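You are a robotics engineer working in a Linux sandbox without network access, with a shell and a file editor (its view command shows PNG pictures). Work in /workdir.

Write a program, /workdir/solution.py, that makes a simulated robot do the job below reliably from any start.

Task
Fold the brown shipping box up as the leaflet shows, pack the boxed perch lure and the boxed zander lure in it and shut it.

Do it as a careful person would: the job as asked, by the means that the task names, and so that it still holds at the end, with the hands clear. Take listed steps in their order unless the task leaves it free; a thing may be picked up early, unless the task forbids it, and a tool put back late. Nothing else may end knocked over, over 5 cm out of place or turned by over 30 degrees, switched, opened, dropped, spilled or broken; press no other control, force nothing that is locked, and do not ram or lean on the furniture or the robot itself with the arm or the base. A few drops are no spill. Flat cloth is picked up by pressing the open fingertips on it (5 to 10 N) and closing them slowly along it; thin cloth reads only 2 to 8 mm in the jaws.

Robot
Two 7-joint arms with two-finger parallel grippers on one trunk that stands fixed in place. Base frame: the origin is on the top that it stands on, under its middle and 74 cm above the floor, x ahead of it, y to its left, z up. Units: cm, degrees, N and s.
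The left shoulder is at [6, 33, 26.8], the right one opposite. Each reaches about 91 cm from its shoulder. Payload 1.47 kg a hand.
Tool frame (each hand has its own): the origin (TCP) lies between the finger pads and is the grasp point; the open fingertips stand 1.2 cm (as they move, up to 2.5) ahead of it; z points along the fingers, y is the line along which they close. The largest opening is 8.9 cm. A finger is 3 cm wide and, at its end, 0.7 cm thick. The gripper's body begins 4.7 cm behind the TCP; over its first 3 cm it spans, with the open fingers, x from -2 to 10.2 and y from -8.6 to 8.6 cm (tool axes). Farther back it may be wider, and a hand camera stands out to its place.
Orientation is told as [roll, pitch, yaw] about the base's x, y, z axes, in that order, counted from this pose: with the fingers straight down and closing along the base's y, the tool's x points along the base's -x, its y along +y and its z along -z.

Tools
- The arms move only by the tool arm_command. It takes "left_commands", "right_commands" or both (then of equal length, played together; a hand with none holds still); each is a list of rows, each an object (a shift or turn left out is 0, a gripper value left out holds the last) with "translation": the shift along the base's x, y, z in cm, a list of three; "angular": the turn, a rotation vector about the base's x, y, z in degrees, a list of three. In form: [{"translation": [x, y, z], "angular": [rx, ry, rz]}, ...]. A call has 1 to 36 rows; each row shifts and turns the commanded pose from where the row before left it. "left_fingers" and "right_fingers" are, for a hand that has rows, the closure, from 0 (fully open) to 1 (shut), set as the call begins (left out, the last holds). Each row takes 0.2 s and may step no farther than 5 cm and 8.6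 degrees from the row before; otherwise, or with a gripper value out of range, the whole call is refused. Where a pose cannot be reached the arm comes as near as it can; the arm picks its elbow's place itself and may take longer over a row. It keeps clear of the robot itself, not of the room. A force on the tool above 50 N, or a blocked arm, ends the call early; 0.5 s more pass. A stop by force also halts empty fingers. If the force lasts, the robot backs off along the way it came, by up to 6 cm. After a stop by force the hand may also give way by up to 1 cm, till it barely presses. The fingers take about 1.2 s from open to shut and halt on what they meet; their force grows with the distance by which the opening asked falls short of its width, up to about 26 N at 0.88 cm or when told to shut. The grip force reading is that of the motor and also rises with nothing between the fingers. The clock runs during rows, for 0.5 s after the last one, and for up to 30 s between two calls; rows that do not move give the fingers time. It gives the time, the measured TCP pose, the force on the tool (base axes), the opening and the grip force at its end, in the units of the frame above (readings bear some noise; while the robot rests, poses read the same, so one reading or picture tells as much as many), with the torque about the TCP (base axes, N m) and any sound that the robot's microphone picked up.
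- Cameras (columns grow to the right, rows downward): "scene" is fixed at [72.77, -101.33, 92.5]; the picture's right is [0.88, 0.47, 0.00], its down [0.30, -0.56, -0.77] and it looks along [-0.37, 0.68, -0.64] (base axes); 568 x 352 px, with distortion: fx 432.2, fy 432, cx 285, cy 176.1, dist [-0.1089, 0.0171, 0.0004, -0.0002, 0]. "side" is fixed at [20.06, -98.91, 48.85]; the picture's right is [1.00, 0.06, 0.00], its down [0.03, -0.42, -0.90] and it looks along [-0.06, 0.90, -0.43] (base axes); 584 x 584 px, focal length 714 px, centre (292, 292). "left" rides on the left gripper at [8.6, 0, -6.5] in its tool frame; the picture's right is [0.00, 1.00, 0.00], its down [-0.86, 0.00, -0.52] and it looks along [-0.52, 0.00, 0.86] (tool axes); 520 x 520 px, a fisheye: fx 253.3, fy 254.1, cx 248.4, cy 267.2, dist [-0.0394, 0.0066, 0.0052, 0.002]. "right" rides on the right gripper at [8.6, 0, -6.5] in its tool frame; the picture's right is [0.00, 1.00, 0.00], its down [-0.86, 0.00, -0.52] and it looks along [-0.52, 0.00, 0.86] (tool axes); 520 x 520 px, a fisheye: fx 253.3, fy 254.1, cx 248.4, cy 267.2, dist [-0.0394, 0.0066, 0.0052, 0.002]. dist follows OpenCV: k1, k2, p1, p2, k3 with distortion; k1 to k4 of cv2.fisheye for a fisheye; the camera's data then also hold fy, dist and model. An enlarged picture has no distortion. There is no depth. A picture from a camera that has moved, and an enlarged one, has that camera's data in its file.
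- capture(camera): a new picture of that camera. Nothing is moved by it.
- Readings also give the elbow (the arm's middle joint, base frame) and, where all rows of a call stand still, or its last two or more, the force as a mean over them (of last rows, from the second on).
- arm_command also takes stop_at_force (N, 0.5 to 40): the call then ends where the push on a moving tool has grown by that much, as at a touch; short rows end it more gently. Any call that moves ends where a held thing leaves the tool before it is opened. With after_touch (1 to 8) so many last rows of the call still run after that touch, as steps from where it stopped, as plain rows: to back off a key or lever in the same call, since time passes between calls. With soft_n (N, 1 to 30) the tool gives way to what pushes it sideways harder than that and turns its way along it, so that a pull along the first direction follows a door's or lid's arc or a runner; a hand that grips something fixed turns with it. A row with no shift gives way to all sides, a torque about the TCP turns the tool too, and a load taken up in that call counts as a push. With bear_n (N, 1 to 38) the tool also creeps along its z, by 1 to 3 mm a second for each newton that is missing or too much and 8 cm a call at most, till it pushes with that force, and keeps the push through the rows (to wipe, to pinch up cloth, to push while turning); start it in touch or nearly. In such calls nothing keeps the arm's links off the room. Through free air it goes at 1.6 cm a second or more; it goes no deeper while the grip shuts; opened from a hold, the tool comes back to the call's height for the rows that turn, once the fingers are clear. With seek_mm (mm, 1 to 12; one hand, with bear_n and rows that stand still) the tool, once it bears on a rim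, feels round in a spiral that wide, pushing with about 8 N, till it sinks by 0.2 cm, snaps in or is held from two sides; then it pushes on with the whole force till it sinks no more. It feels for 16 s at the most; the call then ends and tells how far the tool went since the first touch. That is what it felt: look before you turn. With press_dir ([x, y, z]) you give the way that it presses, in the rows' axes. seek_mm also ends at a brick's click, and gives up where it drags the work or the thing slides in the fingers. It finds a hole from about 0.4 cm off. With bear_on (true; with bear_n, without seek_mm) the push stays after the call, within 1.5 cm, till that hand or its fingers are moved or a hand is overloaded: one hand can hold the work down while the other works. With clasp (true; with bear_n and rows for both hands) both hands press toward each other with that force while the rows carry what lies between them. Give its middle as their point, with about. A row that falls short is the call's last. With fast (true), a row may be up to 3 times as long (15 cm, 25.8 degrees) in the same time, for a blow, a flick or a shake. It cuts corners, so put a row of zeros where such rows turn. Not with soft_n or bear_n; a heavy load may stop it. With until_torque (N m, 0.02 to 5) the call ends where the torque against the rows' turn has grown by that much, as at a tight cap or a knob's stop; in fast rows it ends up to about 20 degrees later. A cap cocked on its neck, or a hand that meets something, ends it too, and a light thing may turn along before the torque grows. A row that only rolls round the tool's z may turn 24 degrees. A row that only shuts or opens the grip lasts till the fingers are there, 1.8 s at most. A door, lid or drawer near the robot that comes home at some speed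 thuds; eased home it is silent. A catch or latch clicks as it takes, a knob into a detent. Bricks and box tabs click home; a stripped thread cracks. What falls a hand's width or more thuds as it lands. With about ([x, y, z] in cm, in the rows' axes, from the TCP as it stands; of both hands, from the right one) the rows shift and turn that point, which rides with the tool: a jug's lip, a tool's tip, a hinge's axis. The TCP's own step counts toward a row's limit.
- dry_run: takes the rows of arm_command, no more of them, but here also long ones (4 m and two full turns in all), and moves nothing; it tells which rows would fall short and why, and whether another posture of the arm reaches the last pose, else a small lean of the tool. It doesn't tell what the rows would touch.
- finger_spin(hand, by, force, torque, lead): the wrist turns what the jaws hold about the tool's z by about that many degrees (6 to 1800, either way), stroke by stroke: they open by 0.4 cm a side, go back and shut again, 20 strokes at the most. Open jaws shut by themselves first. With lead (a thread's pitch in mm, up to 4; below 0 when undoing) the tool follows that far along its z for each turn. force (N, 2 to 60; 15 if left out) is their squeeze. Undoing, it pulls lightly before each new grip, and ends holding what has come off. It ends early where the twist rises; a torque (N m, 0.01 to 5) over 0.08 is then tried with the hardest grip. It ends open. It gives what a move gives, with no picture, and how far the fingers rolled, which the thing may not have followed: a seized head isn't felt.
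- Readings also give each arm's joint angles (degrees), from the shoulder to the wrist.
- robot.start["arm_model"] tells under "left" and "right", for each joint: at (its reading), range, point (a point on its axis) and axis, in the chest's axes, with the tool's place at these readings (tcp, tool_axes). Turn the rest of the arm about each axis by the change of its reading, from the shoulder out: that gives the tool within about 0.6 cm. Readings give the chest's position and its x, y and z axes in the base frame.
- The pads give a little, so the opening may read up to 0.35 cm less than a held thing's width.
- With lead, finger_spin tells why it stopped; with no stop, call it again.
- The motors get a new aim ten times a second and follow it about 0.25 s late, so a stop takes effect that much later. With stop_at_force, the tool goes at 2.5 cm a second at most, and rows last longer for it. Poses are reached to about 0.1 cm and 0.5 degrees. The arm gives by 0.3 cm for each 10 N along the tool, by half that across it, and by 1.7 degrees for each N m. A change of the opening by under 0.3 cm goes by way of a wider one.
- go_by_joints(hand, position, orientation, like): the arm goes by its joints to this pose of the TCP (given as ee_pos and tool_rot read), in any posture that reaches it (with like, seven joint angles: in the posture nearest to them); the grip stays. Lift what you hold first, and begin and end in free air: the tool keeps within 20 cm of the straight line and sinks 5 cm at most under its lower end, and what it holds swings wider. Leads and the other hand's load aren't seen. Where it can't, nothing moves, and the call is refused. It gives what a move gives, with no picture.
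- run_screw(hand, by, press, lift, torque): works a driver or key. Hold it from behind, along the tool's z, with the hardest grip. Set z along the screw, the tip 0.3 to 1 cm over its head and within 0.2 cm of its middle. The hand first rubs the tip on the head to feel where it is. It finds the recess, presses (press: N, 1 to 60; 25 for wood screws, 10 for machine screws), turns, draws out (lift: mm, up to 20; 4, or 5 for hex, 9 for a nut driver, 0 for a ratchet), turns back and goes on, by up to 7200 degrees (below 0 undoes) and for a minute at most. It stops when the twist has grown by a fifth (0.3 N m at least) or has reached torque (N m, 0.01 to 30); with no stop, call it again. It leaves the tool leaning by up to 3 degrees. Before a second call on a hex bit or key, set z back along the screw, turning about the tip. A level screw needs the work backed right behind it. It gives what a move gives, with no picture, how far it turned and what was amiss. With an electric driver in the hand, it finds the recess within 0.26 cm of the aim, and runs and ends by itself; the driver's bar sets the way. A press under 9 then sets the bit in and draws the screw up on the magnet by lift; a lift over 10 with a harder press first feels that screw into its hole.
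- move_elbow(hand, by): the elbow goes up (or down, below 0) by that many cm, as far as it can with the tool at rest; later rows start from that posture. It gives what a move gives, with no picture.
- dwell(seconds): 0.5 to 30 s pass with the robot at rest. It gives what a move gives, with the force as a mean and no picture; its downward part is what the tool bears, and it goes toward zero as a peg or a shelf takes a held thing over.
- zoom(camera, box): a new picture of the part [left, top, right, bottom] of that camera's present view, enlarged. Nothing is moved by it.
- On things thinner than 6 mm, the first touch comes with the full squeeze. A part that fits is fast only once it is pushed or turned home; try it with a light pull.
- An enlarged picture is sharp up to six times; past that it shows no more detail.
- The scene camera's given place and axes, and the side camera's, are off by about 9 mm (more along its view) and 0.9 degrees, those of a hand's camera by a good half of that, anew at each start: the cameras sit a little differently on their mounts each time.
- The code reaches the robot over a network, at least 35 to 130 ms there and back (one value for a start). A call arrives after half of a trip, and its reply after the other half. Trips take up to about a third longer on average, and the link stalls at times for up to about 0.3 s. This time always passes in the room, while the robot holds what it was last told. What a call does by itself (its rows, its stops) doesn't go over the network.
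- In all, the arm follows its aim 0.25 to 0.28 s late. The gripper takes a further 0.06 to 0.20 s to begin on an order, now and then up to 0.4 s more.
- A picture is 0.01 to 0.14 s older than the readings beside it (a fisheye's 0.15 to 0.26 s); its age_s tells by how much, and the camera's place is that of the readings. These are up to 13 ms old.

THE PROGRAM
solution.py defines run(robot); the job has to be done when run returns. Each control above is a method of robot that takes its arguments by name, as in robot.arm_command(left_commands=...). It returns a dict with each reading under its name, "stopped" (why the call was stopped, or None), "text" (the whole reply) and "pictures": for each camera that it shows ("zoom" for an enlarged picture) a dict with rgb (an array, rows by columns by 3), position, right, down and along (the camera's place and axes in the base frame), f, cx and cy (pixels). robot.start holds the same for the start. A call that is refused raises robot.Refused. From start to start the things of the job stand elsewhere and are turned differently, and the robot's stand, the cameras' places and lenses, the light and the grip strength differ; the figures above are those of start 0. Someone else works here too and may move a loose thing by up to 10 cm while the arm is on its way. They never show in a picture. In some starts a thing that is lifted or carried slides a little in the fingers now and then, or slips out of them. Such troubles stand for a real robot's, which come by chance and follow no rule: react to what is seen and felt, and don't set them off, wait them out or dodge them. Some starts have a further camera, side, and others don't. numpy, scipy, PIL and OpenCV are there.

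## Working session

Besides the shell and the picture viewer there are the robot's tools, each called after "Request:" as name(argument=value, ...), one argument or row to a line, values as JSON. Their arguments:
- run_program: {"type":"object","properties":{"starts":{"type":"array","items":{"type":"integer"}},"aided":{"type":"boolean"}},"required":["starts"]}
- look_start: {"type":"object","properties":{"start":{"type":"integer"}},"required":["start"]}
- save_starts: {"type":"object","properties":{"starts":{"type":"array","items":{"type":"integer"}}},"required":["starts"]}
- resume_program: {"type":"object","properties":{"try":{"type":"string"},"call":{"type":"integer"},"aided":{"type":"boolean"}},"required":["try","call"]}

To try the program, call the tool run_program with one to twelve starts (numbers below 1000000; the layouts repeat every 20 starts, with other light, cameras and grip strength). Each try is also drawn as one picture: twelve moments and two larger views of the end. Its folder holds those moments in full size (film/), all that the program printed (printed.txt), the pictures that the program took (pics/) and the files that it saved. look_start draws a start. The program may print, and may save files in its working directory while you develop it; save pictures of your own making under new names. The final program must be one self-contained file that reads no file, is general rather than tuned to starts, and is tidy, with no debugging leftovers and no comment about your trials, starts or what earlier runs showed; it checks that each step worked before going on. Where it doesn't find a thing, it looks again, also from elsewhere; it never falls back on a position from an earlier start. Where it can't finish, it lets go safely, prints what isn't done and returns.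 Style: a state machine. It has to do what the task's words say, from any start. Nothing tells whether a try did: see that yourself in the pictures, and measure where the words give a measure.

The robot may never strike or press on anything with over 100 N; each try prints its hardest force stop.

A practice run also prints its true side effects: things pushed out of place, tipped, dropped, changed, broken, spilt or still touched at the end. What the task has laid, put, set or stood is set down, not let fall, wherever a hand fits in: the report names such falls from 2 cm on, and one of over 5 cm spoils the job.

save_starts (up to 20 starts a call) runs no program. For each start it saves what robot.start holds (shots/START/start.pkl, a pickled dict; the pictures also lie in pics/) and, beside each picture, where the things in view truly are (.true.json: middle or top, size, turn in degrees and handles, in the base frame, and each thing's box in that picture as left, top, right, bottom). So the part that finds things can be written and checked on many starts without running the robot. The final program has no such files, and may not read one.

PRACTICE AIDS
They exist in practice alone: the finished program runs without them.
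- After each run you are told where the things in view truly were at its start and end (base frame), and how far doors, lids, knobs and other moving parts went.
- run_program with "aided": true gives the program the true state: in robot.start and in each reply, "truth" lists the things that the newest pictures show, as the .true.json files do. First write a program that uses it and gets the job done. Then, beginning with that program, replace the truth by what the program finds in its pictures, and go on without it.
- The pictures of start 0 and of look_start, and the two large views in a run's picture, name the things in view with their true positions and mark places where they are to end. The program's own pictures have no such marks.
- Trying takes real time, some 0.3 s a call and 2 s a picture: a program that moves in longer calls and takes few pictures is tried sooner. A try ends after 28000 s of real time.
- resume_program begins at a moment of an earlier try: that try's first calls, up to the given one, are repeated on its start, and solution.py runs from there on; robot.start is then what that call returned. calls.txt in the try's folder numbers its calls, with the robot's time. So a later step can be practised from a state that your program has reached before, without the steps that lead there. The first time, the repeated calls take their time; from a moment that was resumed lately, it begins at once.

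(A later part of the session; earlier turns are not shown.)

```bash
cd /workdir && ls dev runs
```

```text
dev:
e1.py
e10.py
e11.py
e2.py
e3.py
e4.py
e5.py
e6.py
e7.py
e8.py
e9.py
f1.py
f2.py
kin.py
lib.py
mk.sh
sim.py
t1.py
t2.py
t3.py
vis0.py

runs:
002_start5
003_start5
004_start0
005_start0
006_start15
007_start15
008_start15
009_start15
010_start15
011_start15
012_start15
013_start15
014_start15
015_start15
016_start15
017_start15
018_start15
019_start15
```

```bash
cd /workdir && cat dev/lib.py && cat dev/f1.py && cat dev/f2.py && cat dev/e10.py
```

```text
import numpy as np, cv2, math, time
from scipy.spatial.transform import Rotation as Rot
np.set_printoptions(precision=2, suppress=True, linewidth=160)
R0=np.diag([-1.,1.,-1.])
def A(*v): return np.array(v,float)
def unit(v): v=np.asarray(v,float); return v/np.linalg.norm(v)
def rot(axis,deg): return Rot.from_rotvec(unit(axis)*math.radians(deg)).as_matrix()
def from_rpy(r): return Rot.from_euler('xyz',r,degrees=True).as_matrix()@R0
def to_rpy(R): return Rot.from_matrix(R@R0).as_euler('xyz',degrees=True)
def rotvec(R): return np.degrees(Rot.from_matrix(R).as_rotvec())
def frame_zx(z,x):
    z=unit(z); x=np.asarray(x,float); x=unit(x-z*(x@z)); return np.column_stack([x,np.cross(z,x),z])
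X,Y,Z=np.eye(3)
MODEL={'left': {'at': [70.09, 63.26, -118.8, 103.32, 55.51, 108.36, 133.96], 'range': [[-175.0, 175.0], [-116.0, 118.0], [-175.0, 175.0], [-3.0, 181.0], [-175.0, 175.0], [-95.0, 178.0], [-175.0, 175.0]], 'point': [[6.0, 33.0, 0.0], [6.0, 33.0, 0.0], [14.91, 8.4, 13.19], [18.85, 11.03, 15.45], [45.08, 28.97, 30.4], [45.08, 28.97, 30.4], [50.36, 34.43, 20.7]], 'axis': [[0.0, 0.0, -1.0], [0.9402, 0.3405, 0.0], [-0.3041, 0.8397, -0.4499], [-0.5873, 0.2066, 0.7826], [-0.6598, -0.6822, -0.315], [-0.7189, 0.6951, 0.0005], [0.0004, -0.0003, 1.0]], 'slides': [False, False, False, False, False, False, False], 'tcp': [50.35, 34.44, 5.72], 'tool_axes': [[-1.0, 0.0013, 0.0004], [0.0013, 1.0, 0.0003], [-0.0004, 0.0003, -1.0]]}, 'right': {'at': [44.16, -14.93, -6.41, 121.33, -1.73, 73.5, -141.53], 'range': [[-175.0, 175.0], [-116.0, 118.0], [-175.0, 175.0], [-3.0, 181.0], [-175.0, 175.0], [-95.0, 178.0], [-175.0, 175.0]], 'point': [[6.0, -33.0, 0.0], [6.0, -33.0, 0.0], [0.59, -38.26, 28.31], [4.61, -35.17, 29.66], [32.2, -13.56, 27.37], [32.2, -13.56, 27.37], [38.15, -8.83, 17.67]], 'axis': [[0.0, 0.0, 1.0], [-0.6966, 0.7174, 0.0], [-0.1848, -0.1794, 0.9663], [-0.6149, 0.7881, 0.0287], [0.7509, 0.5963, -0.2838], [-0.6219, 0.7831, -0.0001], [0.0002, 0.0, -1.0]], 'slides': [False, False, False, False, False, False, False], 'tcp': [38.15, -8.83, 2.69], 'tool_axes': [[-1.0, 0.0003, -0.0002], [0.0003, 1.0, 0.0], [0.0002, 0.0, -1.0]]}}
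def skew(a): return np.array([[0,-a[2],a[1]],[a[2],0,-a[0]],[-a[1],a[0],0]])
class Chain:
    def __init__(s,m,chest):
        s.at=A(*m['at']); s.lo,s.hi=np.array(m['range']).T
        s.pt=np.array(m['point'])+chest; s.ax=np.array([unit(a) for a in m['axis']])
        s.tcp=A(*m['tcp'])+chest; s.R=Rot.from_matrix(np.array(m['tool_axes']).T).as_matrix()
        s.K=[skew(a) for a in s.ax]; s.K2=[k@k for k in s.K]
    def fk(s,q):
        q=np.atleast_2d(q); n=len(q); d=np.radians(q-s.at); R=np.tile(np.eye(3),(n,1,1)); t=np.zeros((n,3))
        pts=np.zeros((n,7,3)); axs=np.zeros((n,7,3))
        for j in range(7):
            pts[:,j]=R@s.pt[j]+t; axs[:,j]=R@s.ax[j]
            R=R@(np.eye(3)+np.sin(d[:,j])[:,None,None]*s.K[j]+(1-np.cos(d[:,j]))[:,None,None]*s.K2[j])
            t=pts[:,j]-R@s.pt[j]
        return R@s.tcp+t,R@s.R,pts,axs
    def ik(s,p,R,q,it=40):
        q=np.array(np.atleast_2d(q),float)
        for i in range(it):
            P,Q,pts,axs=s.fk(q)
            e=np.c_[p-P,20*Rot.from_matrix(R@Q.transpose(0,2,1)).as_rotvec()]
            J=np.concatenate([np.cross(axs,P[:,None]-pts),20*axs],2).transpose(0,2,1)
            Ji=J.transpose(0,2,1)@np.linalg.inv(J@J.transpose(0,2,1)+1.0*np.eye(6))
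            dq=(Ji@e[...,None])[...,0]
            if i<it-6:
                g=np.zeros_like(q); g[:,2]=-0.3*np.radians(q[:,2]); g[:,4]=-0.1*np.radians(q[:,4])
                g+=0.01*(np.maximum(s.lo+15-q,0)-np.maximum(q-s.hi+15,0))
                dq+=g-(Ji@(J@g[...,None]))[...,0]
            dq=np.degrees(dq); dq*=np.minimum(1,25/(np.abs(dq).max(1,keepdims=True)+1e-9))
            q=np.clip(q+dq,s.lo+1,s.hi-1)
        return q,np.linalg.norm(e,axis=1)
    def best(s,p,R):
        sg=s.ax[0][2]; d=p-s.pt[0]; a=sg*math.degrees(math.atan2(d[1],d[0]))
        q,e=s.ik(p,R,[[a,-10,0,115,0,75,k] for k in(-130,-45,45,130)])
        c=e*100+np.abs(q[:,2])*.1+np.abs(q[:,4])*.1+np.abs(q[:,6])*.05
        i=np.argmin(c); return q[i],e[i]
class Bot:
    def __init__(s,robot):
        s.r=robot; s.last=robot.start; s.cmd={}; s.truth={}; s.n=0
        s.note(robot.start)
        for h in('left','right'): s.sync(h)
        m=robot.start.get('arm_model') or MODEL
        s.kin={h:Chain(m[h],A(0,0,26.8)) for h in m}
    def note(s,r):
        if 'left_ee_pos' in r: s.last=r
        s.n+=1
        for l in r['text'].split('\n'):
            if l and not l.startswith(('left_','right_','chest','clock','taken','stops so far')) and not l.startswith('stopped in') and 'allow a turn' not in l and 'out of reach' not in l: print('  TEXT',s.n-1,l)
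        t=r.get('truth')
        if t:
            if isinstance(t,dict): t=t.get('things',t)
            for x in t: s.truth[x['name'].replace('brown shipping box ','')]=x
        return r
    def pose(s,h): return A(*s.last[h+'_ee_pos']),from_rpy(s.last[h+'_tool_rot'])
    def force(s,h): return A(*s.last[h+'_force'])
    def sync(s,h): s.cmd[h]=s.pose(h)
    def goto(s,h,p,R,like=None):
        if like is None:
            like,e=s.kin[h].best(p,R)
            if e>0.3: print('  IK poor',h,e,like)
        kw={} if like is None else {'like':[float(x) for x in like]}
        r=s.note(s.r.go_by_joints(hand=h,position=[float(x) for x in p],orientation=[float(x) for x in to_rpy(R)],**kw))
        s.cmd[h]=(A(*p),R)
        if r['stopped']: print('goto stopped',r['stopped']); s.sync(h)
        return r
    def move(s,paths,step=3.,turn=8.,fingers=None,hold=0,**opt):
        hs=list(paths); n=max(len(paths[h]) for h in hs)
        P={h:[s.cmd[h]]+list(paths[h]) for h in hs}
        for h in hs: P[h]+= [P[h][-1]]*(n+1-len(P[h]))
        rows={h:[] for h in hs}
        for i in range(n):
            d={h:(P[h][i+1][0]-P[h][i][0],rotvec(P[h][i+1][1]@P[h][i][1].T)) for h in hs}
            k=max(1,*[math.ceil(max(np.linalg.norm(t)/step,np.linalg.norm(a)/turn)-1e-6) for t,a in d.values()])
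            for h in hs: rows[h]+=[{'translation':(d[h][0]/k).tolist(),'angular':(d[h][1]/k).tolist()}]*k
        for h in hs: rows[h]+=[{'translation':[0,0,0]}]*hold
        N=len(rows[hs[0]])
        for i in range(0,N,36):
            kw={h+'_commands':rows[h][i:i+36] for h in hs}
            if fingers and i==0: kw.update({h+'_fingers':float(v) for h,v in fingers.items()})
            r=s.note(s.r.arm_command(**kw,**opt))
            short=[l for l in r['text'].split('\n') if 'out of reach' in l]
            if short: print('  SHORT',short)
            if r['stopped'] or short:
                for h in hs: s.sync(h)
                return r
        for h in hs: s.cmd[h]=P[h][-1]
        if 'bear_n' in opt or 'soft_n' in opt:
            for h in hs: s.sync(h)
        return r
    def to(s,h,p,R=None,**kw): return s.move({h:[(A(*p),s.cmd[h][1] if R is None else R)]},**kw)
    def by(s,h,d,**kw): return s.to(h,s.cmd[h][0]+A(*d),**kw)
    def grip(s,h,v,hold=0): return s.move({h:[s.cmd[h]]},fingers={h:v},hold=hold)
    def show(s,tag,hs=('left','right')):
        l=s.last; o=f"[{s.n-1} {l['clock']:.0f}s] {tag}:"
        for h in hs: o+=f" {h[0]} p{A(*l[h+'_ee_pos'])} e{s.pose(h)[0]-s.cmd[h][0]} F{A(*l[h+'_force'])} o{l[h+'_opening']}"
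        if l['stopped']: o+=' STOP '+str(l['stopped']).split(': ')[-1][:40]
        for k in l:
            if 'sound' in k or 'hear' in k: o+=f' {k}={l[k]}'
        print(o)
    def look(s,cam='scene'): return s.note(s.r.capture(camera=cam))['pictures'][cam]
    def state(s,tag=''):
        b=s.truth.get('brown shipping box')
        ab=lambda n:''.join(w[0] for w in n.split()) if n not in('lid',) else n
        print('   ',tag,'box',b['centre'],b['yaw'],b['tilt'],' '.join(f"{ab(n)}={t['now']:.0f}" for n,t in sorted(s.truth.items()) if abs(t.get('now',0))>0.6))
    def box(s):
        b=s.truth['brown shipping box']; return A(b['centre'][0],b['centre'][1],0),rot(Z,b['yaw'])

    def fix(s,h,p,R=None,**kw):
        """go and correct the error that is left"""
        r=s.to(h,p,R,**kw); e=A(*p)-s.pose(h)[0]
        return r
def tip_ahead(o):
    a=math.acos((o/2-0.9)/5.5)-math.atan2(4.2039,3.5465)
    return 3.5465*math.sin(a)+4.2039*math.cos(a)-2.99
def cs(a): return math.cos(math.radians(a)),math.sin(math.radians(a))
OTHER={'left':'right','right':'left'}
class Work:
    def __init__(s,b): s.b=b; s.upd()
    def upd(s,tag=''):
        b=s.b; b.look(); b.state(tag); s.c,s.R=b.box(); s.U,s.V=s.R[:,0],s.R[:,1]
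    def P(s,u,v,z): return s.c+s.R@A(u,v,z)
    def D(s,u,v,z): return s.R@A(u,v,z)
    def log(s,tag,h,tip=A(0,0,0)):
        b=s.b; p,R=b.pose(h); print(f'  [{b.n-1}]',tag,h[0],s.R.T@(p+R@tip-s.c),'F',s.R.T@b.force(h),'o',b.last[h+'_opening'],'| other F',s.R.T@b.force(OTHER[h]),'STOP' if b.last['stopped'] else '')
    def hold(s,h,u,v,R,n=18,top=13):
        b=s.b; tip=A(0,0,2.42); p=s.P(u,v,0.3)-R@tip
        b.goto(h,p+top*Z,R); b.move({h:[(p+0.6*Z,R)]},fingers={h:1})
        b.move({h:[b.cmd[h]]},hold=8,bear_n=n,bear_on=True,press_dir=[0,0,-1]); s.log('hold',h,tip)
    def rise(s,h,z=14):
        b=s.b; b.sync(h); p,R=b.cmd[h]; b.to(h,A(p[0],p[1],z))
def hold2(w,h,u,v,R,o=4.2,n=22,top=12):
    b=w.b; tip=A(0,0,tip_ahead(o)); p=w.P(u,v,0.3)-R@tip
    b.goto(h,p+top*Z,R); b.move({h:[(p+0.7*Z,R)]},fingers={h:1-o/8.9})
    b.move({h:[b.cmd[h]]},hold=8,bear_n=n,bear_on=True,press_dir=[0,0,-1]); w.log('hold',h,tip)
def lift(w,h,hinge,out,L,top,dwell=4,push=12):
    """edge lift of a flat panel; hinge point (u,v), out direction (u,v), panel length L"""
    b=w.b; O=w.D(*out,0); H=w.P(*hinge,0)
    R=frame_zx(-Z,O); tip=A(0,0,2.42)-1.55*R.T@O
    at=lambda r,z:(H+O*r+Z*z-R@tip,R)
    cur=lambda:((b.cmd[h][0]+R@tip-H)@O,(b.cmd[h][0]+R@tip)[2])
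    b.goto(h,*at(L+1.5,10)); b.move({h:[at(L+0.8,0.6)]},fingers={h:1},hold=2)
    b.move({h:[at(L+0.8,-0.3)]},step=0.1,stop_at_force=2); w.log('down',h,tip)
    b.move({h:[at(L-0.2,cur()[1]-0.03)]},step=0.2,hold=2); w.log('edge',h,tip)
    for i in range(4):
        f=b.force(h)@O
        if f>push: break
        b.by(h,-O*np.clip((push+2-f)/25,0.1,0.4),step=0.2,hold=2); w.log('edge',h,tip)
    r=cur()[0]; arc=lambda a,r:at(r*cs(a)[0],0.05+r*cs(a)[1])
    b.move({h:[arc(a,r) for a in np.arange(2,21,2)]+[arc(a,r+0.2*(a-20)/25) for a in np.arange(22.5,46,2.5)]},hold=6); w.log('a45',h,tip); b.look(); b.state()
    b.move({h:[at(L-0.7,4.6),at(L+0.5,3.5),at(L+0.5,0.8)]},step=0.8)
    arc=lambda a,r=4.3:at(r*cs(a)[0]+0.15*cs(a)[1],0.15+r*cs(a)[1]-0.15*cs(a)[0])
    b.move({h:[at(L-0.6,0.8),at(L-1.15,1.7),at(L-1.8,2.5),at(L-3.1,3.5)]+[arc(a) for a in np.linspace(70,top,9)]},step=0.7)
    b.note(b.r.dwell(seconds=dwell)); w.log('top',h,tip); b.look(); b.state()
    b.move({h:[arc(a) for a in np.linspace(top,80,6)]+[at(2.5,5),at(2.5,10)]},step=1.5)
def ear(w,h,su,sv,top=140,dwell=4):
    b=w.b; R=b.cmd[h][1]; tip=A(0,0,2.42)
    at=lambda a,z=2.2,r=4.5:(w.P(su*(9.4-r*cs(a)[1]),sv*(6.3+r*cs(a)[0]),z)-R@tip,R)
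    b.move({h:[at(-45,9),at(-45)]+[at(a) for a in np.linspace(-30,top-22,12)]},step=1.6)
    b.note(b.r.dwell(seconds=dwell)); w.log('ear',h,tip); b.look(); b.state()
    b.move({h:[at(a) for a in np.linspace(top-22,50,5)]+[at(45,9)]},step=1.6)
def stage1(b,w):
    hand={1:'left',-1:'right'}
    def holder(sg):
        out=sg*w.U; hold2(w,hand[-sg],-sg*5,0,rot(np.cross(Z,out),-10)@frame_zx(-Z,-out))
    holder(1); lift(w,'left',(9.4,0),(1,0),6.1,143); w.rise('right',12); w.upd('side')
    holder(-1); lift(w,'right',(-9.4,0),(-1,0),6.1,143); w.upd('side')
    ear(w,'right',-1,1); ear(w,'right',-1,-1); b.to('right',w.P(-14,0,14)); w.rise('left',12); w.upd('ears')
    holder(1); b.to('left',w.P(12,0,12)); ear(w,'left',1,1); ear(w,'left',1,-1); w.rise('right',14); w.upd('ears')
def lift(w,h,hinge,out,L,top,dwell=4,push=12,snap=lambda t:None):
    """edge lift of a flat panel; hinge point (u,v), out direction (u,v), panel length L"""
    b=w.b; O=w.D(*out,0); H=w.P(*hinge,0)
    R=frame_zx(-Z,O); tip=A(0,0,2.42)-1.55*R.T@O
    at=lambda r,z:(H+O*r+Z*z-R@tip,R)
    cur=lambda:((b.cmd[h][0]+R@tip-H)@O,(b.cmd[h][0]+R@tip)[2])
    def st(t): w.log(t,h,tip); b.look(); b.state(); snap(t)
    b.goto(h,*at(L+1.5,10)); b.move({h:[at(L+0.8,0.6)]},fingers={h:1},hold=2)
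    b.move({h:[at(L+0.8,-0.3)]},step=0.1,stop_at_force=2); w.log('down',h,tip)
    b.move({h:[at(L-0.2,cur()[1]-0.03)]},step=0.2,hold=2); w.log('edge',h,tip)
    for i in range(4):
        f=b.force(h)@O
        if f>push: break
        b.by(h,-O*np.clip((push+2-f)/25,0.1,0.4),step=0.2,hold=2); w.log('edge',h,tip)
    r=cur()[0]; arc=lambda a,r:at(r*cs(a)[0],0.05+r*cs(a)[1])
    b.move({h:[arc(a,r) for a in np.arange(2,21,2)]+[arc(a,r+0.2*(a-20)/25) for a in np.arange(22.5,46,2.5)]},hold=6); st('a45')
    e=r+0.3
    b.move({h:[at(e-0.7,4.6),at(e+0.6,3.5),at(e+0.6,0.5),at(e*cs(15)[0]-0.2,0.5)]},step=0.8,hold=1); st('rel')
    b.move({h:[at((e-0.2)*cs(a)[0],0.5+(e-0.2)*(cs(a)[1]-cs(15)[1])) for a in np.arange(18,52,3)]}); st('a51')
    arc=lambda a,r=4.3:at(r*cs(a)[0]+0.15*cs(a)[1],0.15+r*cs(a)[1]-0.15*cs(a)[0])
    b.move({h:[at(2.8,3.9),at(1.5,4.2)]+[arc(a) for a in np.linspace(90,top,8)]},step=0.7)
    b.note(b.r.dwell(seconds=dwell)); st('top')
    b.move({h:[arc(a) for a in np.linspace(top,80,6)]+[at(2.5,5),at(2.5,10)]},step=1.5)
    return at
def front(b,w,snap=lambda t:None,top=160):
    h='left'; g='right'
    hold2(w,g,-0.5,3.5,rot(w.U,-12)@frame_zx(-Z,w.V))
    at=lift(w,h,(0,-13.1),(0,-1),6.3,top,push=8,snap=snap)
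    def st(t): w.log(t,h); b.look(); b.state(); snap(t)
    ap=lambda d,z:at(d-6.45,z)
    b.move({h:[ap(8.5,8),ap(7.4,1),ap(7.4,0.15),ap(6.3,0.15)]},step=0.8,hold=1); st('apex')
    b.move({h:[ap(6.3*cs(a)[0],0.15+6.0*cs(a)[1]) for a in np.arange(3,40,3)]}); st('a39')
    b.move({h:[ap(3.5,4.3),ap(1.5,4.3),ap(0.1,4.3)]},step=0.6); b.note(b.r.dwell(seconds=3)); st('a90')
    b.move({h:[ap(5.5,4),ap(5.5,12)]},step=2); st('back')
def roll(b,w,snap=lambda t:None,lean=35,o=5):
    h='left'
    def st(t): w.log(t,h); b.look(); b.state(); snap(t)
    def at(v,z,a,o=o):
        R=rot(w.U,a)@frame_zx(-Z,w.U); tip=A(0,0,tip_ahead(o))+R.T@rot(w.U,a)@(-w.V)*o/2
        return w.P(5,v-6.65,z)-R@tip,R
    b.goto(h,*at(-7,10,lean)); b.move({h:[at(-5,5.5,lean)]},fingers={h:1-o/8.9},hold=3); 
    b.move({h:[at(-4.2,4.4,lean)]},step=1); st('on')
    b.move({h:[at(-2,4.8,lean-4),at(-0.15,4.8,lean-10)]},step=0.6); st('up')
    b.move({h:[at(-0.15,4.5,10)]},step=0.6,turn=3); st('rot')
    b.move({h:[at(-0.15,3.0,0)]},step=0.6,turn=3); st('down')
    for oo in(3.5,2.0,0.6):
        b.move({h:[at(-0.15,2.6,0,max(oo,1.0))]},fingers={h:1-oo/8.9},step=0.4,hold=3); st('pinch')
    b.move({h:[at(-0.15,2.6,0,1)]},fingers={h:1-3/8.9},hold=3); b.by(h,8*Z); st('free')
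def ear(w,h,su,sv,top=154,dwell=4,snap=lambda t:None,lean=22,z=0.7):
    b=w.b; R=rot(w.U,-sv*lean)@frame_zx(-Z,su*w.U); tip=A(0,0,2.42)+R.T@rot(w.U,-sv*lean)@(-sv*w.V)*0.68
    at=lambda u,v,z=z:(w.P(su*u,sv*v,z+1.36*cs(lean)[1])-R@tip,R)
    def st(t): w.log(t,h); b.look(); b.state(); snap(t)
    end=lambda a,r=4.3:at(9.4-r*cs(a)[1]+0.15*cs(a)[0]-1.55,6.3+r*cs(a)[0]+0.15*cs(a)[1])
    b.move({h:[at(16.5,9.5,8.5)]},step=3); b.move({h:[at(16.5,9.5)]},step=2.5)
    b.move({h:[at(12,10.2),at(10,10.4),at(8.2,9.9),at(6.8,8.6),end(90)]},step=1.0); st('e1')
    b.move({h:[end(a) for a in np.linspace(100,top,6)]},step=1.0)
    b.note(b.r.dwell(seconds=dwell)); st('ear')
    b.move({h:[end(a) for a in np.linspace(top,80,6)]+[at(4.5,8.5,8.5)]},step=1.4); st('rel')
def stage1(b,w,snap=lambda t:None):
    hand={1:'left',-1:'right'}
    def holder(sg):
        out=sg*w.U; hold2(w,hand[-sg],-sg*5,0,rot(np.cross(Z,out),-10)@frame_zx(-Z,-out))
    holder(1); lift(w,'left',(9.4,0),(1,0),6.1,158); w.rise('right',12); w.upd('side')
    holder(-1); lift(w,'right',(-9.4,0),(-1,0),6.1,158); w.upd('side')
    
    ear(w,'right',-1,1,snap=snap); ear(w,'right',-1,-1,snap=snap); b.to('right',w.P(-14,0,14)); w.rise('left',12); b.to('left',w.P(14,0,14)); w.upd('ears')
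    holder(1); b.grip('left',1); ear(w,'left',1,1); ear(w,'left',1,-1); b.to('left',w.P(12,-16,14)); w.rise('right',14); w.upd('ears')
def run(robot):
    b=Bot(robot); w=Work(b); stage1(b,w); front(b,w,top=150); roll(b,w)
```

```bash
cd /workdir && cat dev/sim.py && cat dev/t3.py && cat dev/vis0.py && ls start0 start0/pics shots/15 shots/15/pics
```

```text
import numpy as np, mujoco, math, cv2
from scipy.spatial.transform import Rotation as Rot
from scipy.spatial import ConvexHull
R0=np.diag([-1.,1.,-1.])
def rect(a,b,c,d): return [(a,c),(b,c),(b,d),(a,d)]
def mir(P,su=1,sv=1): return [(su*u,sv*v) for u,v in P]
EAR=[(9.7,6.3),(15.4,6.3),(15.4,10.8),(14.55,12.3),(9.7,12.3)]
WING=[(8.97,13.35),(10.2,13.6),(11.5,14.6),(12.8,16.2),(13.7,17.8),(14.25,19.5),(14.25,22.2),(8.97,24.3)]
PAN={'base':(None,None,None,0,rect(-9.4,9.4,-6.65,6.65))}
for n,s in(('right',1),('left',-1)):
    PAN[n+' side']=('base',(s*9.4,0),(0,-s),12.6,mir(rect(9.4,15.5,-6.3,6.3),s))
    for m,t in(('back',1),('front',-1)): PAN[f'{n} {m} ear']=(n+' side',(s*12,t*6.3),(t,0),5.7,mir(EAR,s,t))
PAN['front wall']=('base',(0,-6.65),(-1,0),19,rect(-9.5,9.5,-12.75,-6.65))
PAN['wall top']=('front wall',(0,-12.75),(-1,0),18.2,rect(-9.1,9.1,-13.45,-12.75))
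PAN['inner wall']=('wall top',(0,-13.45),(-1,0),18.2,rect(-9,9,-19.35,-13.45))
PAN['back wall']=('base',(0,6.65),(1,0),19,rect(-9.5,9.5,6.65,12.75))
PAN['lid']=('back wall',(0,12.75),(1,0),18,rect(-8.97,8.97,12.75,25))
PAN['lid flap']=('lid',(0,25),(1,0),16.6,[(-8.3,25),(8.3,25),(7.3,30.2),(-7.3,30.2)])
for n,s in(('right',1),('left',-1)): PAN[n+' lid wing']=('lid',(s*8.97,19),(0,-s),11,mir(WING,s))
def tip_ahead(o):
    a=math.acos((o/2-0.9)/5.5)-math.atan2(4.2039,3.5465)
    return 3.5465*math.sin(a)+4.2039*math.cos(a)-2.99
def f(v): return ' '.join('%.6f'%x for x in np.ravel(v))
def build(box,mu_f,mu_c,kk,lures):
    meshes=[]
    def mesh(V,extra=''):
        V=np.array(V,float)
        if len(V)==8 and all(len(set(V[:,i]))==2 for i in range(3)): return f'<geom type="box" pos="{f(V.mean(0)/100)}" size="{f(np.ptp(V,axis=0)/200)}" {extra}/>'
        meshes.append(f'<mesh name="m{len(meshes)}" vertex="{f(np.array(V)/100)}"/>'); return f'<geom type="mesh" mesh="m{len(meshes)-1}" {extra}/>'
    def body(n):
        par,pv,ax,L,P=PAN[n]; s=f'<body name="{n}"'
        if par is None:
            a=math.radians(box[2])/2; s+=f' pos="{box[0]/100} {box[1]/100} 0.0015" quat="{math.cos(a)} 0 0 {math.sin(a)}"><joint type="free" name="box" armature="0.002"/>'
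        else:
            k=kk*L/12.6*57.3
            s+=f'><joint name="{n}" pos="{pv[0]/100} {pv[1]/100} 0" axis="{ax[0]} {ax[1]} 0" stiffness="{k}" damping="{k*0.03}" frictionloss="{k*math.radians(8)}" armature="2e-4" solreffriction="0.004 1" solimpfriction="0.999 0.9999 0.001" range="-178 178"/>'
        s+=mesh([(u,v,z) for u,v in P for z in(-.15,.15)],f'density="170" friction="{mu_c}"')
        return s+''.join(body(c) for c in PAN if PAN[c][0]==n)+'</body>'
    def cub(x0,x1,y0,y1,z0,z1): return [(x,y,z) for x in(x0,x1) for y in(y0,y1) for z in(z0,z1)]
    def hand(h):
        G=f'priority="1" friction="{mu_f}" contype="2" conaffinity="1" density="1"'
        s=f'<body name="{h}" gravcomp="1"><inertial pos="0 0 0" mass="1" diaginertia=".004 .004 .004"/>'
        for i,k in enumerate((6000,6000,3500)): s+=f'<joint name="{h}{i}" type="slide" axis="{f(np.eye(3)[i])}" stiffness="{k}" damping="200"/>'
        s+=f'<joint name="{h}r" type="ball" stiffness="34" damping="1"/>'
        s+=mesh([(x*a,y*b,z) for a,b,z in((2.3,5.1,-4.7),(3.7,4.7,-15.3)) for x in(1,-1) for y in(1,-1)],G)
        s+=mesh(cub(-3.7,3.7,-3.7,3.7,-25,-15.3),G)+mesh(cub(-5.6,-3.3,-1.3,1.3,-12,-8.3),G)+mesh(cub(7.5,10.9,-1.3,1.3,-10,-6.6),G)
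        for t in(1,-1):
            s+=f'<body name="{h}f{t}" gravcomp="1"><inertial pos="0 0 0" mass=".1" diaginertia="1e-4 1e-4 1e-4"/><joint name="{h}y{t}" type="slide" axis="0 {t} 0" stiffness="6000" damping="120" range="0 .0445" solreflimit="0.004 1" solimplimit="0.99 0.999 0.001" armature="0.5"/><joint name="{h}z{t}" type="slide" axis="0 0 1" stiffness="100000" damping="400" armature="0.5"/>'
            s+=mesh(cub(-1.55,1.55,0,t*.68,-1.5,2.42),G)+mesh(cub(-.8,.8,t*.6,t*1.35,-2.2,1.65),G)
            s+=mesh([(x,t*y,z) for x in(-.8,.8) for y,z in((.3,-2),(1.4,-1.7),(5.1,-3.6),(5.1,-4.5),(.6,-4.5))],G)+'</body>'
        return s+'</body>'
    eq=''.join(f'<joint joint1="{h}y1" joint2="{h}y-1" solref="0.004 1"/>' for h in('left','right'))
    L=''.join(f'<body name="lure{i}" pos="{x/100} {y/100} .011" euler="0 0 {a}"><freejoint/><geom type="box" size=".0725 .024 .01" mass=".04" friction="0.5"/></body>' for i,(x,y,a) in enumerate(lures))
    B=body('base')+hand('left')+hand('right')+L
    return f'''<mujoco><option timestep="0.002" integrator="implicitfast" cone="elliptic" impratio="10"><flag multiccd="enable"/></option>
<default><geom solref="0.005 1" solimp="0.98 0.995 0.001"/></default><asset>{''.join(meshes)}</asset>
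<worldbody><geom type="plane" size="2 2 .1" friction="0.45"/>{B}</worldbody><equality>{eq}</equality></mujoco>'''
class Refused(Exception): pass
class Robot:
    Refused=Refused
    def __init__(s,box=(33,5,90),mu_f=0.6,mu_c=0.45,kk=0.0012,lures=(),angles=None,seed=0,noise=1):
        s.m=m=mujoco.MjModel.from_xml_string(build(box,mu_f,mu_c,kk,lures)); s.d=d=mujoco.MjData(m); m.dof_armature[:3]=0.5; mujoco.mj_setConst(m,d); s.dv={h:m.joint(h+'0').dofadr[0] for h in('left','right')}; s.qq=np.zeros(4)
        s.rng=np.random.default_rng(seed); s.noise=noise; s.frames=[]; s.every=0; s.next=0; s.maxf=0; s.locked=False; s.sound=None
        s.hn=[n for n in PAN if n!='base']; s.qa=np.array([m.joint(n).qposadr[0] for n in s.hn])
        s.cmd={'left':[np.array([45,30,30.]),R0],'right':[np.array([45,-30,30.]),R0]}
        s.want={h:8.9 for h in s.cmd}; s.op=dict(s.want); s.bear={}
        s.ad={h:m.joint(h+'0').qposadr[0] for h in s.cmd}
        for h in s.cmd: s.aim(h,*s.cmd[h],init=True); a=s.ad[h]; d.qpos[a:a+11]=m.qpos_spring[a:a+11]
        for n,(q,st) in (angles or {}).items():
            a=m.joint(n).qposadr[0]; d.qpos[a]=math.radians(q); m.qpos_spring[a]=math.radians(st)
        mujoco.mj_forward(m,d); s.start=s.reply(); s.start['truth']=s.truth()
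    def aim(s,h,p,R,init=False):
        a=s.ad[h]; q=s.m.qpos_spring; q[a:a+3]=p/100; mujoco.mju_mat2Quat(s.qq,np.ascontiguousarray(R).ravel()); q[a+3:a+7]=s.qq
        o=s.op[h] if init else s.opening(h)
        w=max(s.op[h] if s.want[h]>0 or s.op[h]>0 else -0.88,o-0.88)
        q[a+7]=q[a+9]=w/200; q[a+8]=q[a+10]=(tip_ahead(min(max(o,0),8.9))-2.42)/100
    def opening(s,h): a=s.ad[h]; return (s.d.qpos[a+7]+s.d.qpos[a+9])*100
    def force(s,h): a=s.ad[h]; v=s.dv[h]; return (s.d.qpos[a:a+3]-s.m.qpos_spring[a:a+3])*[6000,6000,3500]+200*s.d.qvel[v:v+3]
    def tick(s,aims):
        dt=0.01
        for h in s.cmd:
            s.op[h]+=np.clip(s.want[h]-s.op[h],-7.4*dt,7.4*dt); p,R=aims.get(h,s.cmd[h])
            if h in s.bear:
                b=s.bear[h]; b[2]+=np.clip((b[0]+s.force(h)@b[1])*0.15,-2,2)*dt; p=p+b[1]*b[2]
            s.aim(h,p,R)
        q=np.degrees(s.d.qpos[s.qa]); st=np.degrees(s.m.qpos_spring[s.qa]); t=0.6*np.sign(q)*np.maximum(abs(q)-15,0)
        go=(t-st)*np.sign(q)>0; go&=abs(q-st)>15
        s.m.qpos_spring[s.qa]=np.radians(np.where(go,st+(t-st)*dt/1.5,st))
        A=dict(zip(s.hn,q))
        if not s.locked and A['front wall']>80 and A['front wall']+A['wall top']+A['inner wall']>264:
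            s.locked=True; s.sound='click'
            for n in('front wall','wall top','inner wall'):
                j=s.m.joint(n); s.m.qpos_spring[j.qposadr[0]]=math.radians(90); j.stiffness[:]*=20; s.m.dof_damping[j.dofadr[0]]*=20
        mujoco.mj_step(s.m,s.d,5)
        if s.every and s.d.time>=s.next: s.snap(); s.next=s.d.time+s.every
        s.maxf=max(s.maxf,*[np.linalg.norm(s.force(h)) for h in s.cmd])
    def free(s,h):
        if h in s.bear: b=s.bear.pop(h); s.cmd[h][0]=s.cmd[h][0]+b[1]*b[2]
    def seg(s,tgt,T,stop=None,f0=None):
        n=max(1,round(T*100)); D={h:(tgt[h][0]-s.cmd[h][0],Rot.from_matrix(tgt[h][1]@s.cmd[h][1].T).as_rotvec()) for h in tgt}
        for i in range(1,n+1):
            a={h:(s.cmd[h][0]+D[h][0]*i/n,cv2.Rodrigues(D[h][1]*i/n)[0]@s.cmd[h][1]) for h in tgt}
            s.tick(a)
            for h in tgt:
                F=s.force(h)
                if np.linalg.norm(F)>50 or (stop and np.linalg.norm(F-f0[h])>stop):
                    for g in tgt: s.cmd[g]=list(a[g])
                    return 'force'
        for h in tgt: s.cmd[h]=list(tgt[h])
    def rest(s,T):
        for i in range(round(T*100)): s.tick({})
    def reply(s,stopped=None):
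        r={'clock':s.d.time,'stopped':stopped,'text':'','pictures':{}}
        if s.sound: r['text']='heard: '+s.sound; r['heard']=s.sound; s.sound=None
        for h in s.cmd:
            a=s.ad[h]; r[h+'_ee_pos']=list(s.d.qpos[a:a+3]*100)
            r[h+'_tool_rot']=list(Rot.from_matrix(Rot.from_quat(np.roll(s.d.qpos[a+3:a+7],-1)).as_matrix()@R0).as_euler('xyz',degrees=True))
            r[h+'_force']=list(s.force(h)+s.noise*s.rng.normal(0,.4,3)); r[h+'_opening']=round(s.opening(h),2)
        return r
    def arm_command(s,left_commands=None,right_commands=None,left_fingers=None,right_fingers=None,stop_at_force=None,bear_n=None,bear_on=False,press_dir=None):
        rows={h:c for h,c in(('left',left_commands),('right',right_commands)) if c}; st=None
        for h,v in(('left',left_fingers),('right',right_fingers)):
            if v is not None: s.want[h]=8.9*(1-v)
        for h in rows:
            s.free(h)
            if bear_n: s.bear[h]=[bear_n,np.array(press_dir,float) if press_dir is not None else s.cmd[h][1][:,2],0.]
        f0={h:s.force(h) for h in rows}
        for i in range(len(next(iter(rows.values())))):
            tgt={h:(s.cmd[h][0]+rows[h][i].get('translation',0),Rot.from_rotvec(np.radians(rows[h][i].get('angular',[0,0,0]))).as_matrix()@s.cmd[h][1]) for h in rows}
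            T=0.2
            if stop_at_force: T=max(T,*[np.linalg.norm(tgt[h][0]-s.cmd[h][0])/2.5 for h in rows])
            st=s.seg(tgt,T,stop_at_force,f0)
            if st: break
        s.rest(0.5)
        while any(abs(s.want[h]-s.op[h])>.01 for h in rows): s.rest(.1)
        if not bear_on:
            for h in rows: s.free(h)
        return s.reply(st)
    def go_by_joints(s,hand,position,orientation,like=None):
        s.free(hand); st=s.seg({hand:(np.array(position,float),Rot.from_euler('xyz',orientation,degrees=True).as_matrix()@R0)},1.5); s.rest(.3); return s.reply(st)
    def dwell(s,seconds): s.rest(seconds); return s.reply()
    def angles(s): return dict(zip(s.hn,np.degrees(s.d.qpos[s.qa])))
    def truth(s):
        b=s.d.body('base'); R=b.xmat.reshape(3,3)
        return [{'name':'brown shipping box','centre':[round(float(x),2) for x in b.xpos*100],'yaw':round(math.degrees(math.atan2(R[1,0],R[0,0])),1),'tilt':round(math.degrees(math.acos(min(1,R[2,2]))))}]+[{'name':'brown shipping box '+n,'now':q} for n,q in s.angles().items()]
    def capture(s,camera): r=s.reply(); r['truth']=s.truth(); r['pictures']={camera:None}; return r
    def snap(s,tag=''):
        m,d=s.m,s.d; G=[]
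        for g in range(1,m.ngeom):
            if m.geom_type[g]==7: i=m.geom_dataid[g]; V=m.mesh_vert[m.mesh_vertadr[i]:m.mesh_vertadr[i]+m.mesh_vertnum[i]]
            else: V=np.array([(x,y,z) for x in(1,-1) for y in(1,-1) for z in(1,-1)])*m.geom_size[g]
            G.append((m.body(m.geom_bodyid[g]).name,(V@d.geom_xmat[g].reshape(3,3).T+d.geom_xpos[g])*100))
        s.frames.append((f'{d.time:.1f} {tag}',G))
    def film(s,fn,c,yaw,view='vz',rng=((-22,12),(-1,19)),sc=9,cols=4,frames=None):
        a=math.radians(yaw); B=np.array([[math.cos(a),math.sin(a),0],[-math.sin(a),math.cos(a),0],[0,0,1]]); ims=[]
        ix=['uvz'.index(k) for k in view]; W,H=[int((r[1]-r[0])*sc) for r in rng]
        for tag,G in frames or s.frames:
            im=np.full((H,W,3),255,'u1')
            for n,V in G:
                q=((V-[c[0],c[1],0])@B.T)[:,ix]; q=np.c_[(q[:,0]-rng[0][0])*sc,(rng[1][1]-q[:,1])*sc]
                col=(200,0,0) if n[:5] in('left','leftf') else (0,140,0) if n[:6] in('right','rightf') else (0,170,255) if 'ear' in n else (170,170,170) if 'side' in n else (200,0,200) if 'wing' in n or 'lure' in n else (0,0,160)
                cv2.polylines(im,[cv2.convexHull((q*16).astype('i4'))],True,col,1,cv2.LINE_AA,4)
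            cv2.putText(im,tag,(3,12),0,.4,(0,0,0)); im[:,0]=im[0]=0; ims.append(im)
        while len(ims)%cols: ims.append(np.full((H,W,3),255,'u1'))
        cv2.imwrite(fn,np.vstack([np.hstack(ims[i:i+cols]) for i in range(0,len(ims),cols)]))
import sys,time; sys.path.insert(0,'/workdir/dev')
import sim
for f in('lib','f1','f2'): exec(open(f'/workdir/dev/{f}.py').read())
ang={f'{n} side':(90,83) for n in('left','right')}; ang.update({f'{n} {m} ear':(-36,-28) for n in('left','right') for m in('front','back')})
r=sim.Robot(angles=ang); t=time.time()
b=Bot(r); w=Work(b); hold2(w,'right',-5,0,rot(w.V,-10)@frame_zx(-Z,-w.U)); b.grip('left',1)
ear(w,'left',1,1,snap=r.snap); ear(w,'left',1,-1,snap=r.snap)
print(r.d.time,time.time()-t,r.maxf)
import numpy as np, cv2, json, glob, math
def load(f):
    p=json.load(open(f[:-4]+'.json')); p={k:(np.array(v) if isinstance(v,list) else v) for k,v in p.items()}
    p['rgb']=cv2.imread(f)[:,:,::-1].copy(); return p
def project(p,W):
    d=W-p['position']; x,y,z=d@p['right'],d@p['down'],d@p['along']
    fx=p['f']; fy=p.get('fy',fx); m=p.get('model')
    if m=='fisheye':
        r=np.hypot(x,y)+1e-9; t=np.arctan2(r,z); k=p['dist']; s=t*(1+k[0]*t**2+k[1]*t**4+k[2]*t**6+k[3]*t**8)/r
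        x,y=x*s,y*s
    else:
        z=np.where(z>1e-3,z,1e-3); x,y=x/z,y/z
        if m=='radial':
            k=p['dist']; r2=np.minimum(x*x+y*y,2); s=1+k[0]*r2+k[1]*r2**2+k[4]*r2**3
            x,y=x*s+2*k[2]*x*y+k[3]*(r2+2*x*x), y*s+k[2]*(r2+2*y*y)+2*k[3]*x*y
    return np.stack([p['cx']+fx*x,p['cy']+fy*y],-1)
def ortho(p,o,U,V,ur,vr,s):
    u=np.arange(ur[0],ur[1],1/s); v=np.arange(vr[1],vr[0],-1/s)
    W=o+u[None,:,None]*U+v[:,None,None]*V
    q=project(p,W).astype(np.float32)
    return cv2.remap(p['rgb'],q[...,0],q[...,1],cv2.INTER_CUBIC)
shots/15:
pics
start.pkl

shots/15/pics:
000_left.json
000_left.png
000_left.true.json
000_right.json
000_right.png
000_right.true.json
000_scene.json
000_scene.png
000_scene.true.json
000_side.json
000_side.png
000_side.true.json

start0:
pics

start0/pics:
000_left.json
000_left.png
000_right.json
000_right.png
000_scene.json
000_scene.png
000_side.json
000_side.png
```

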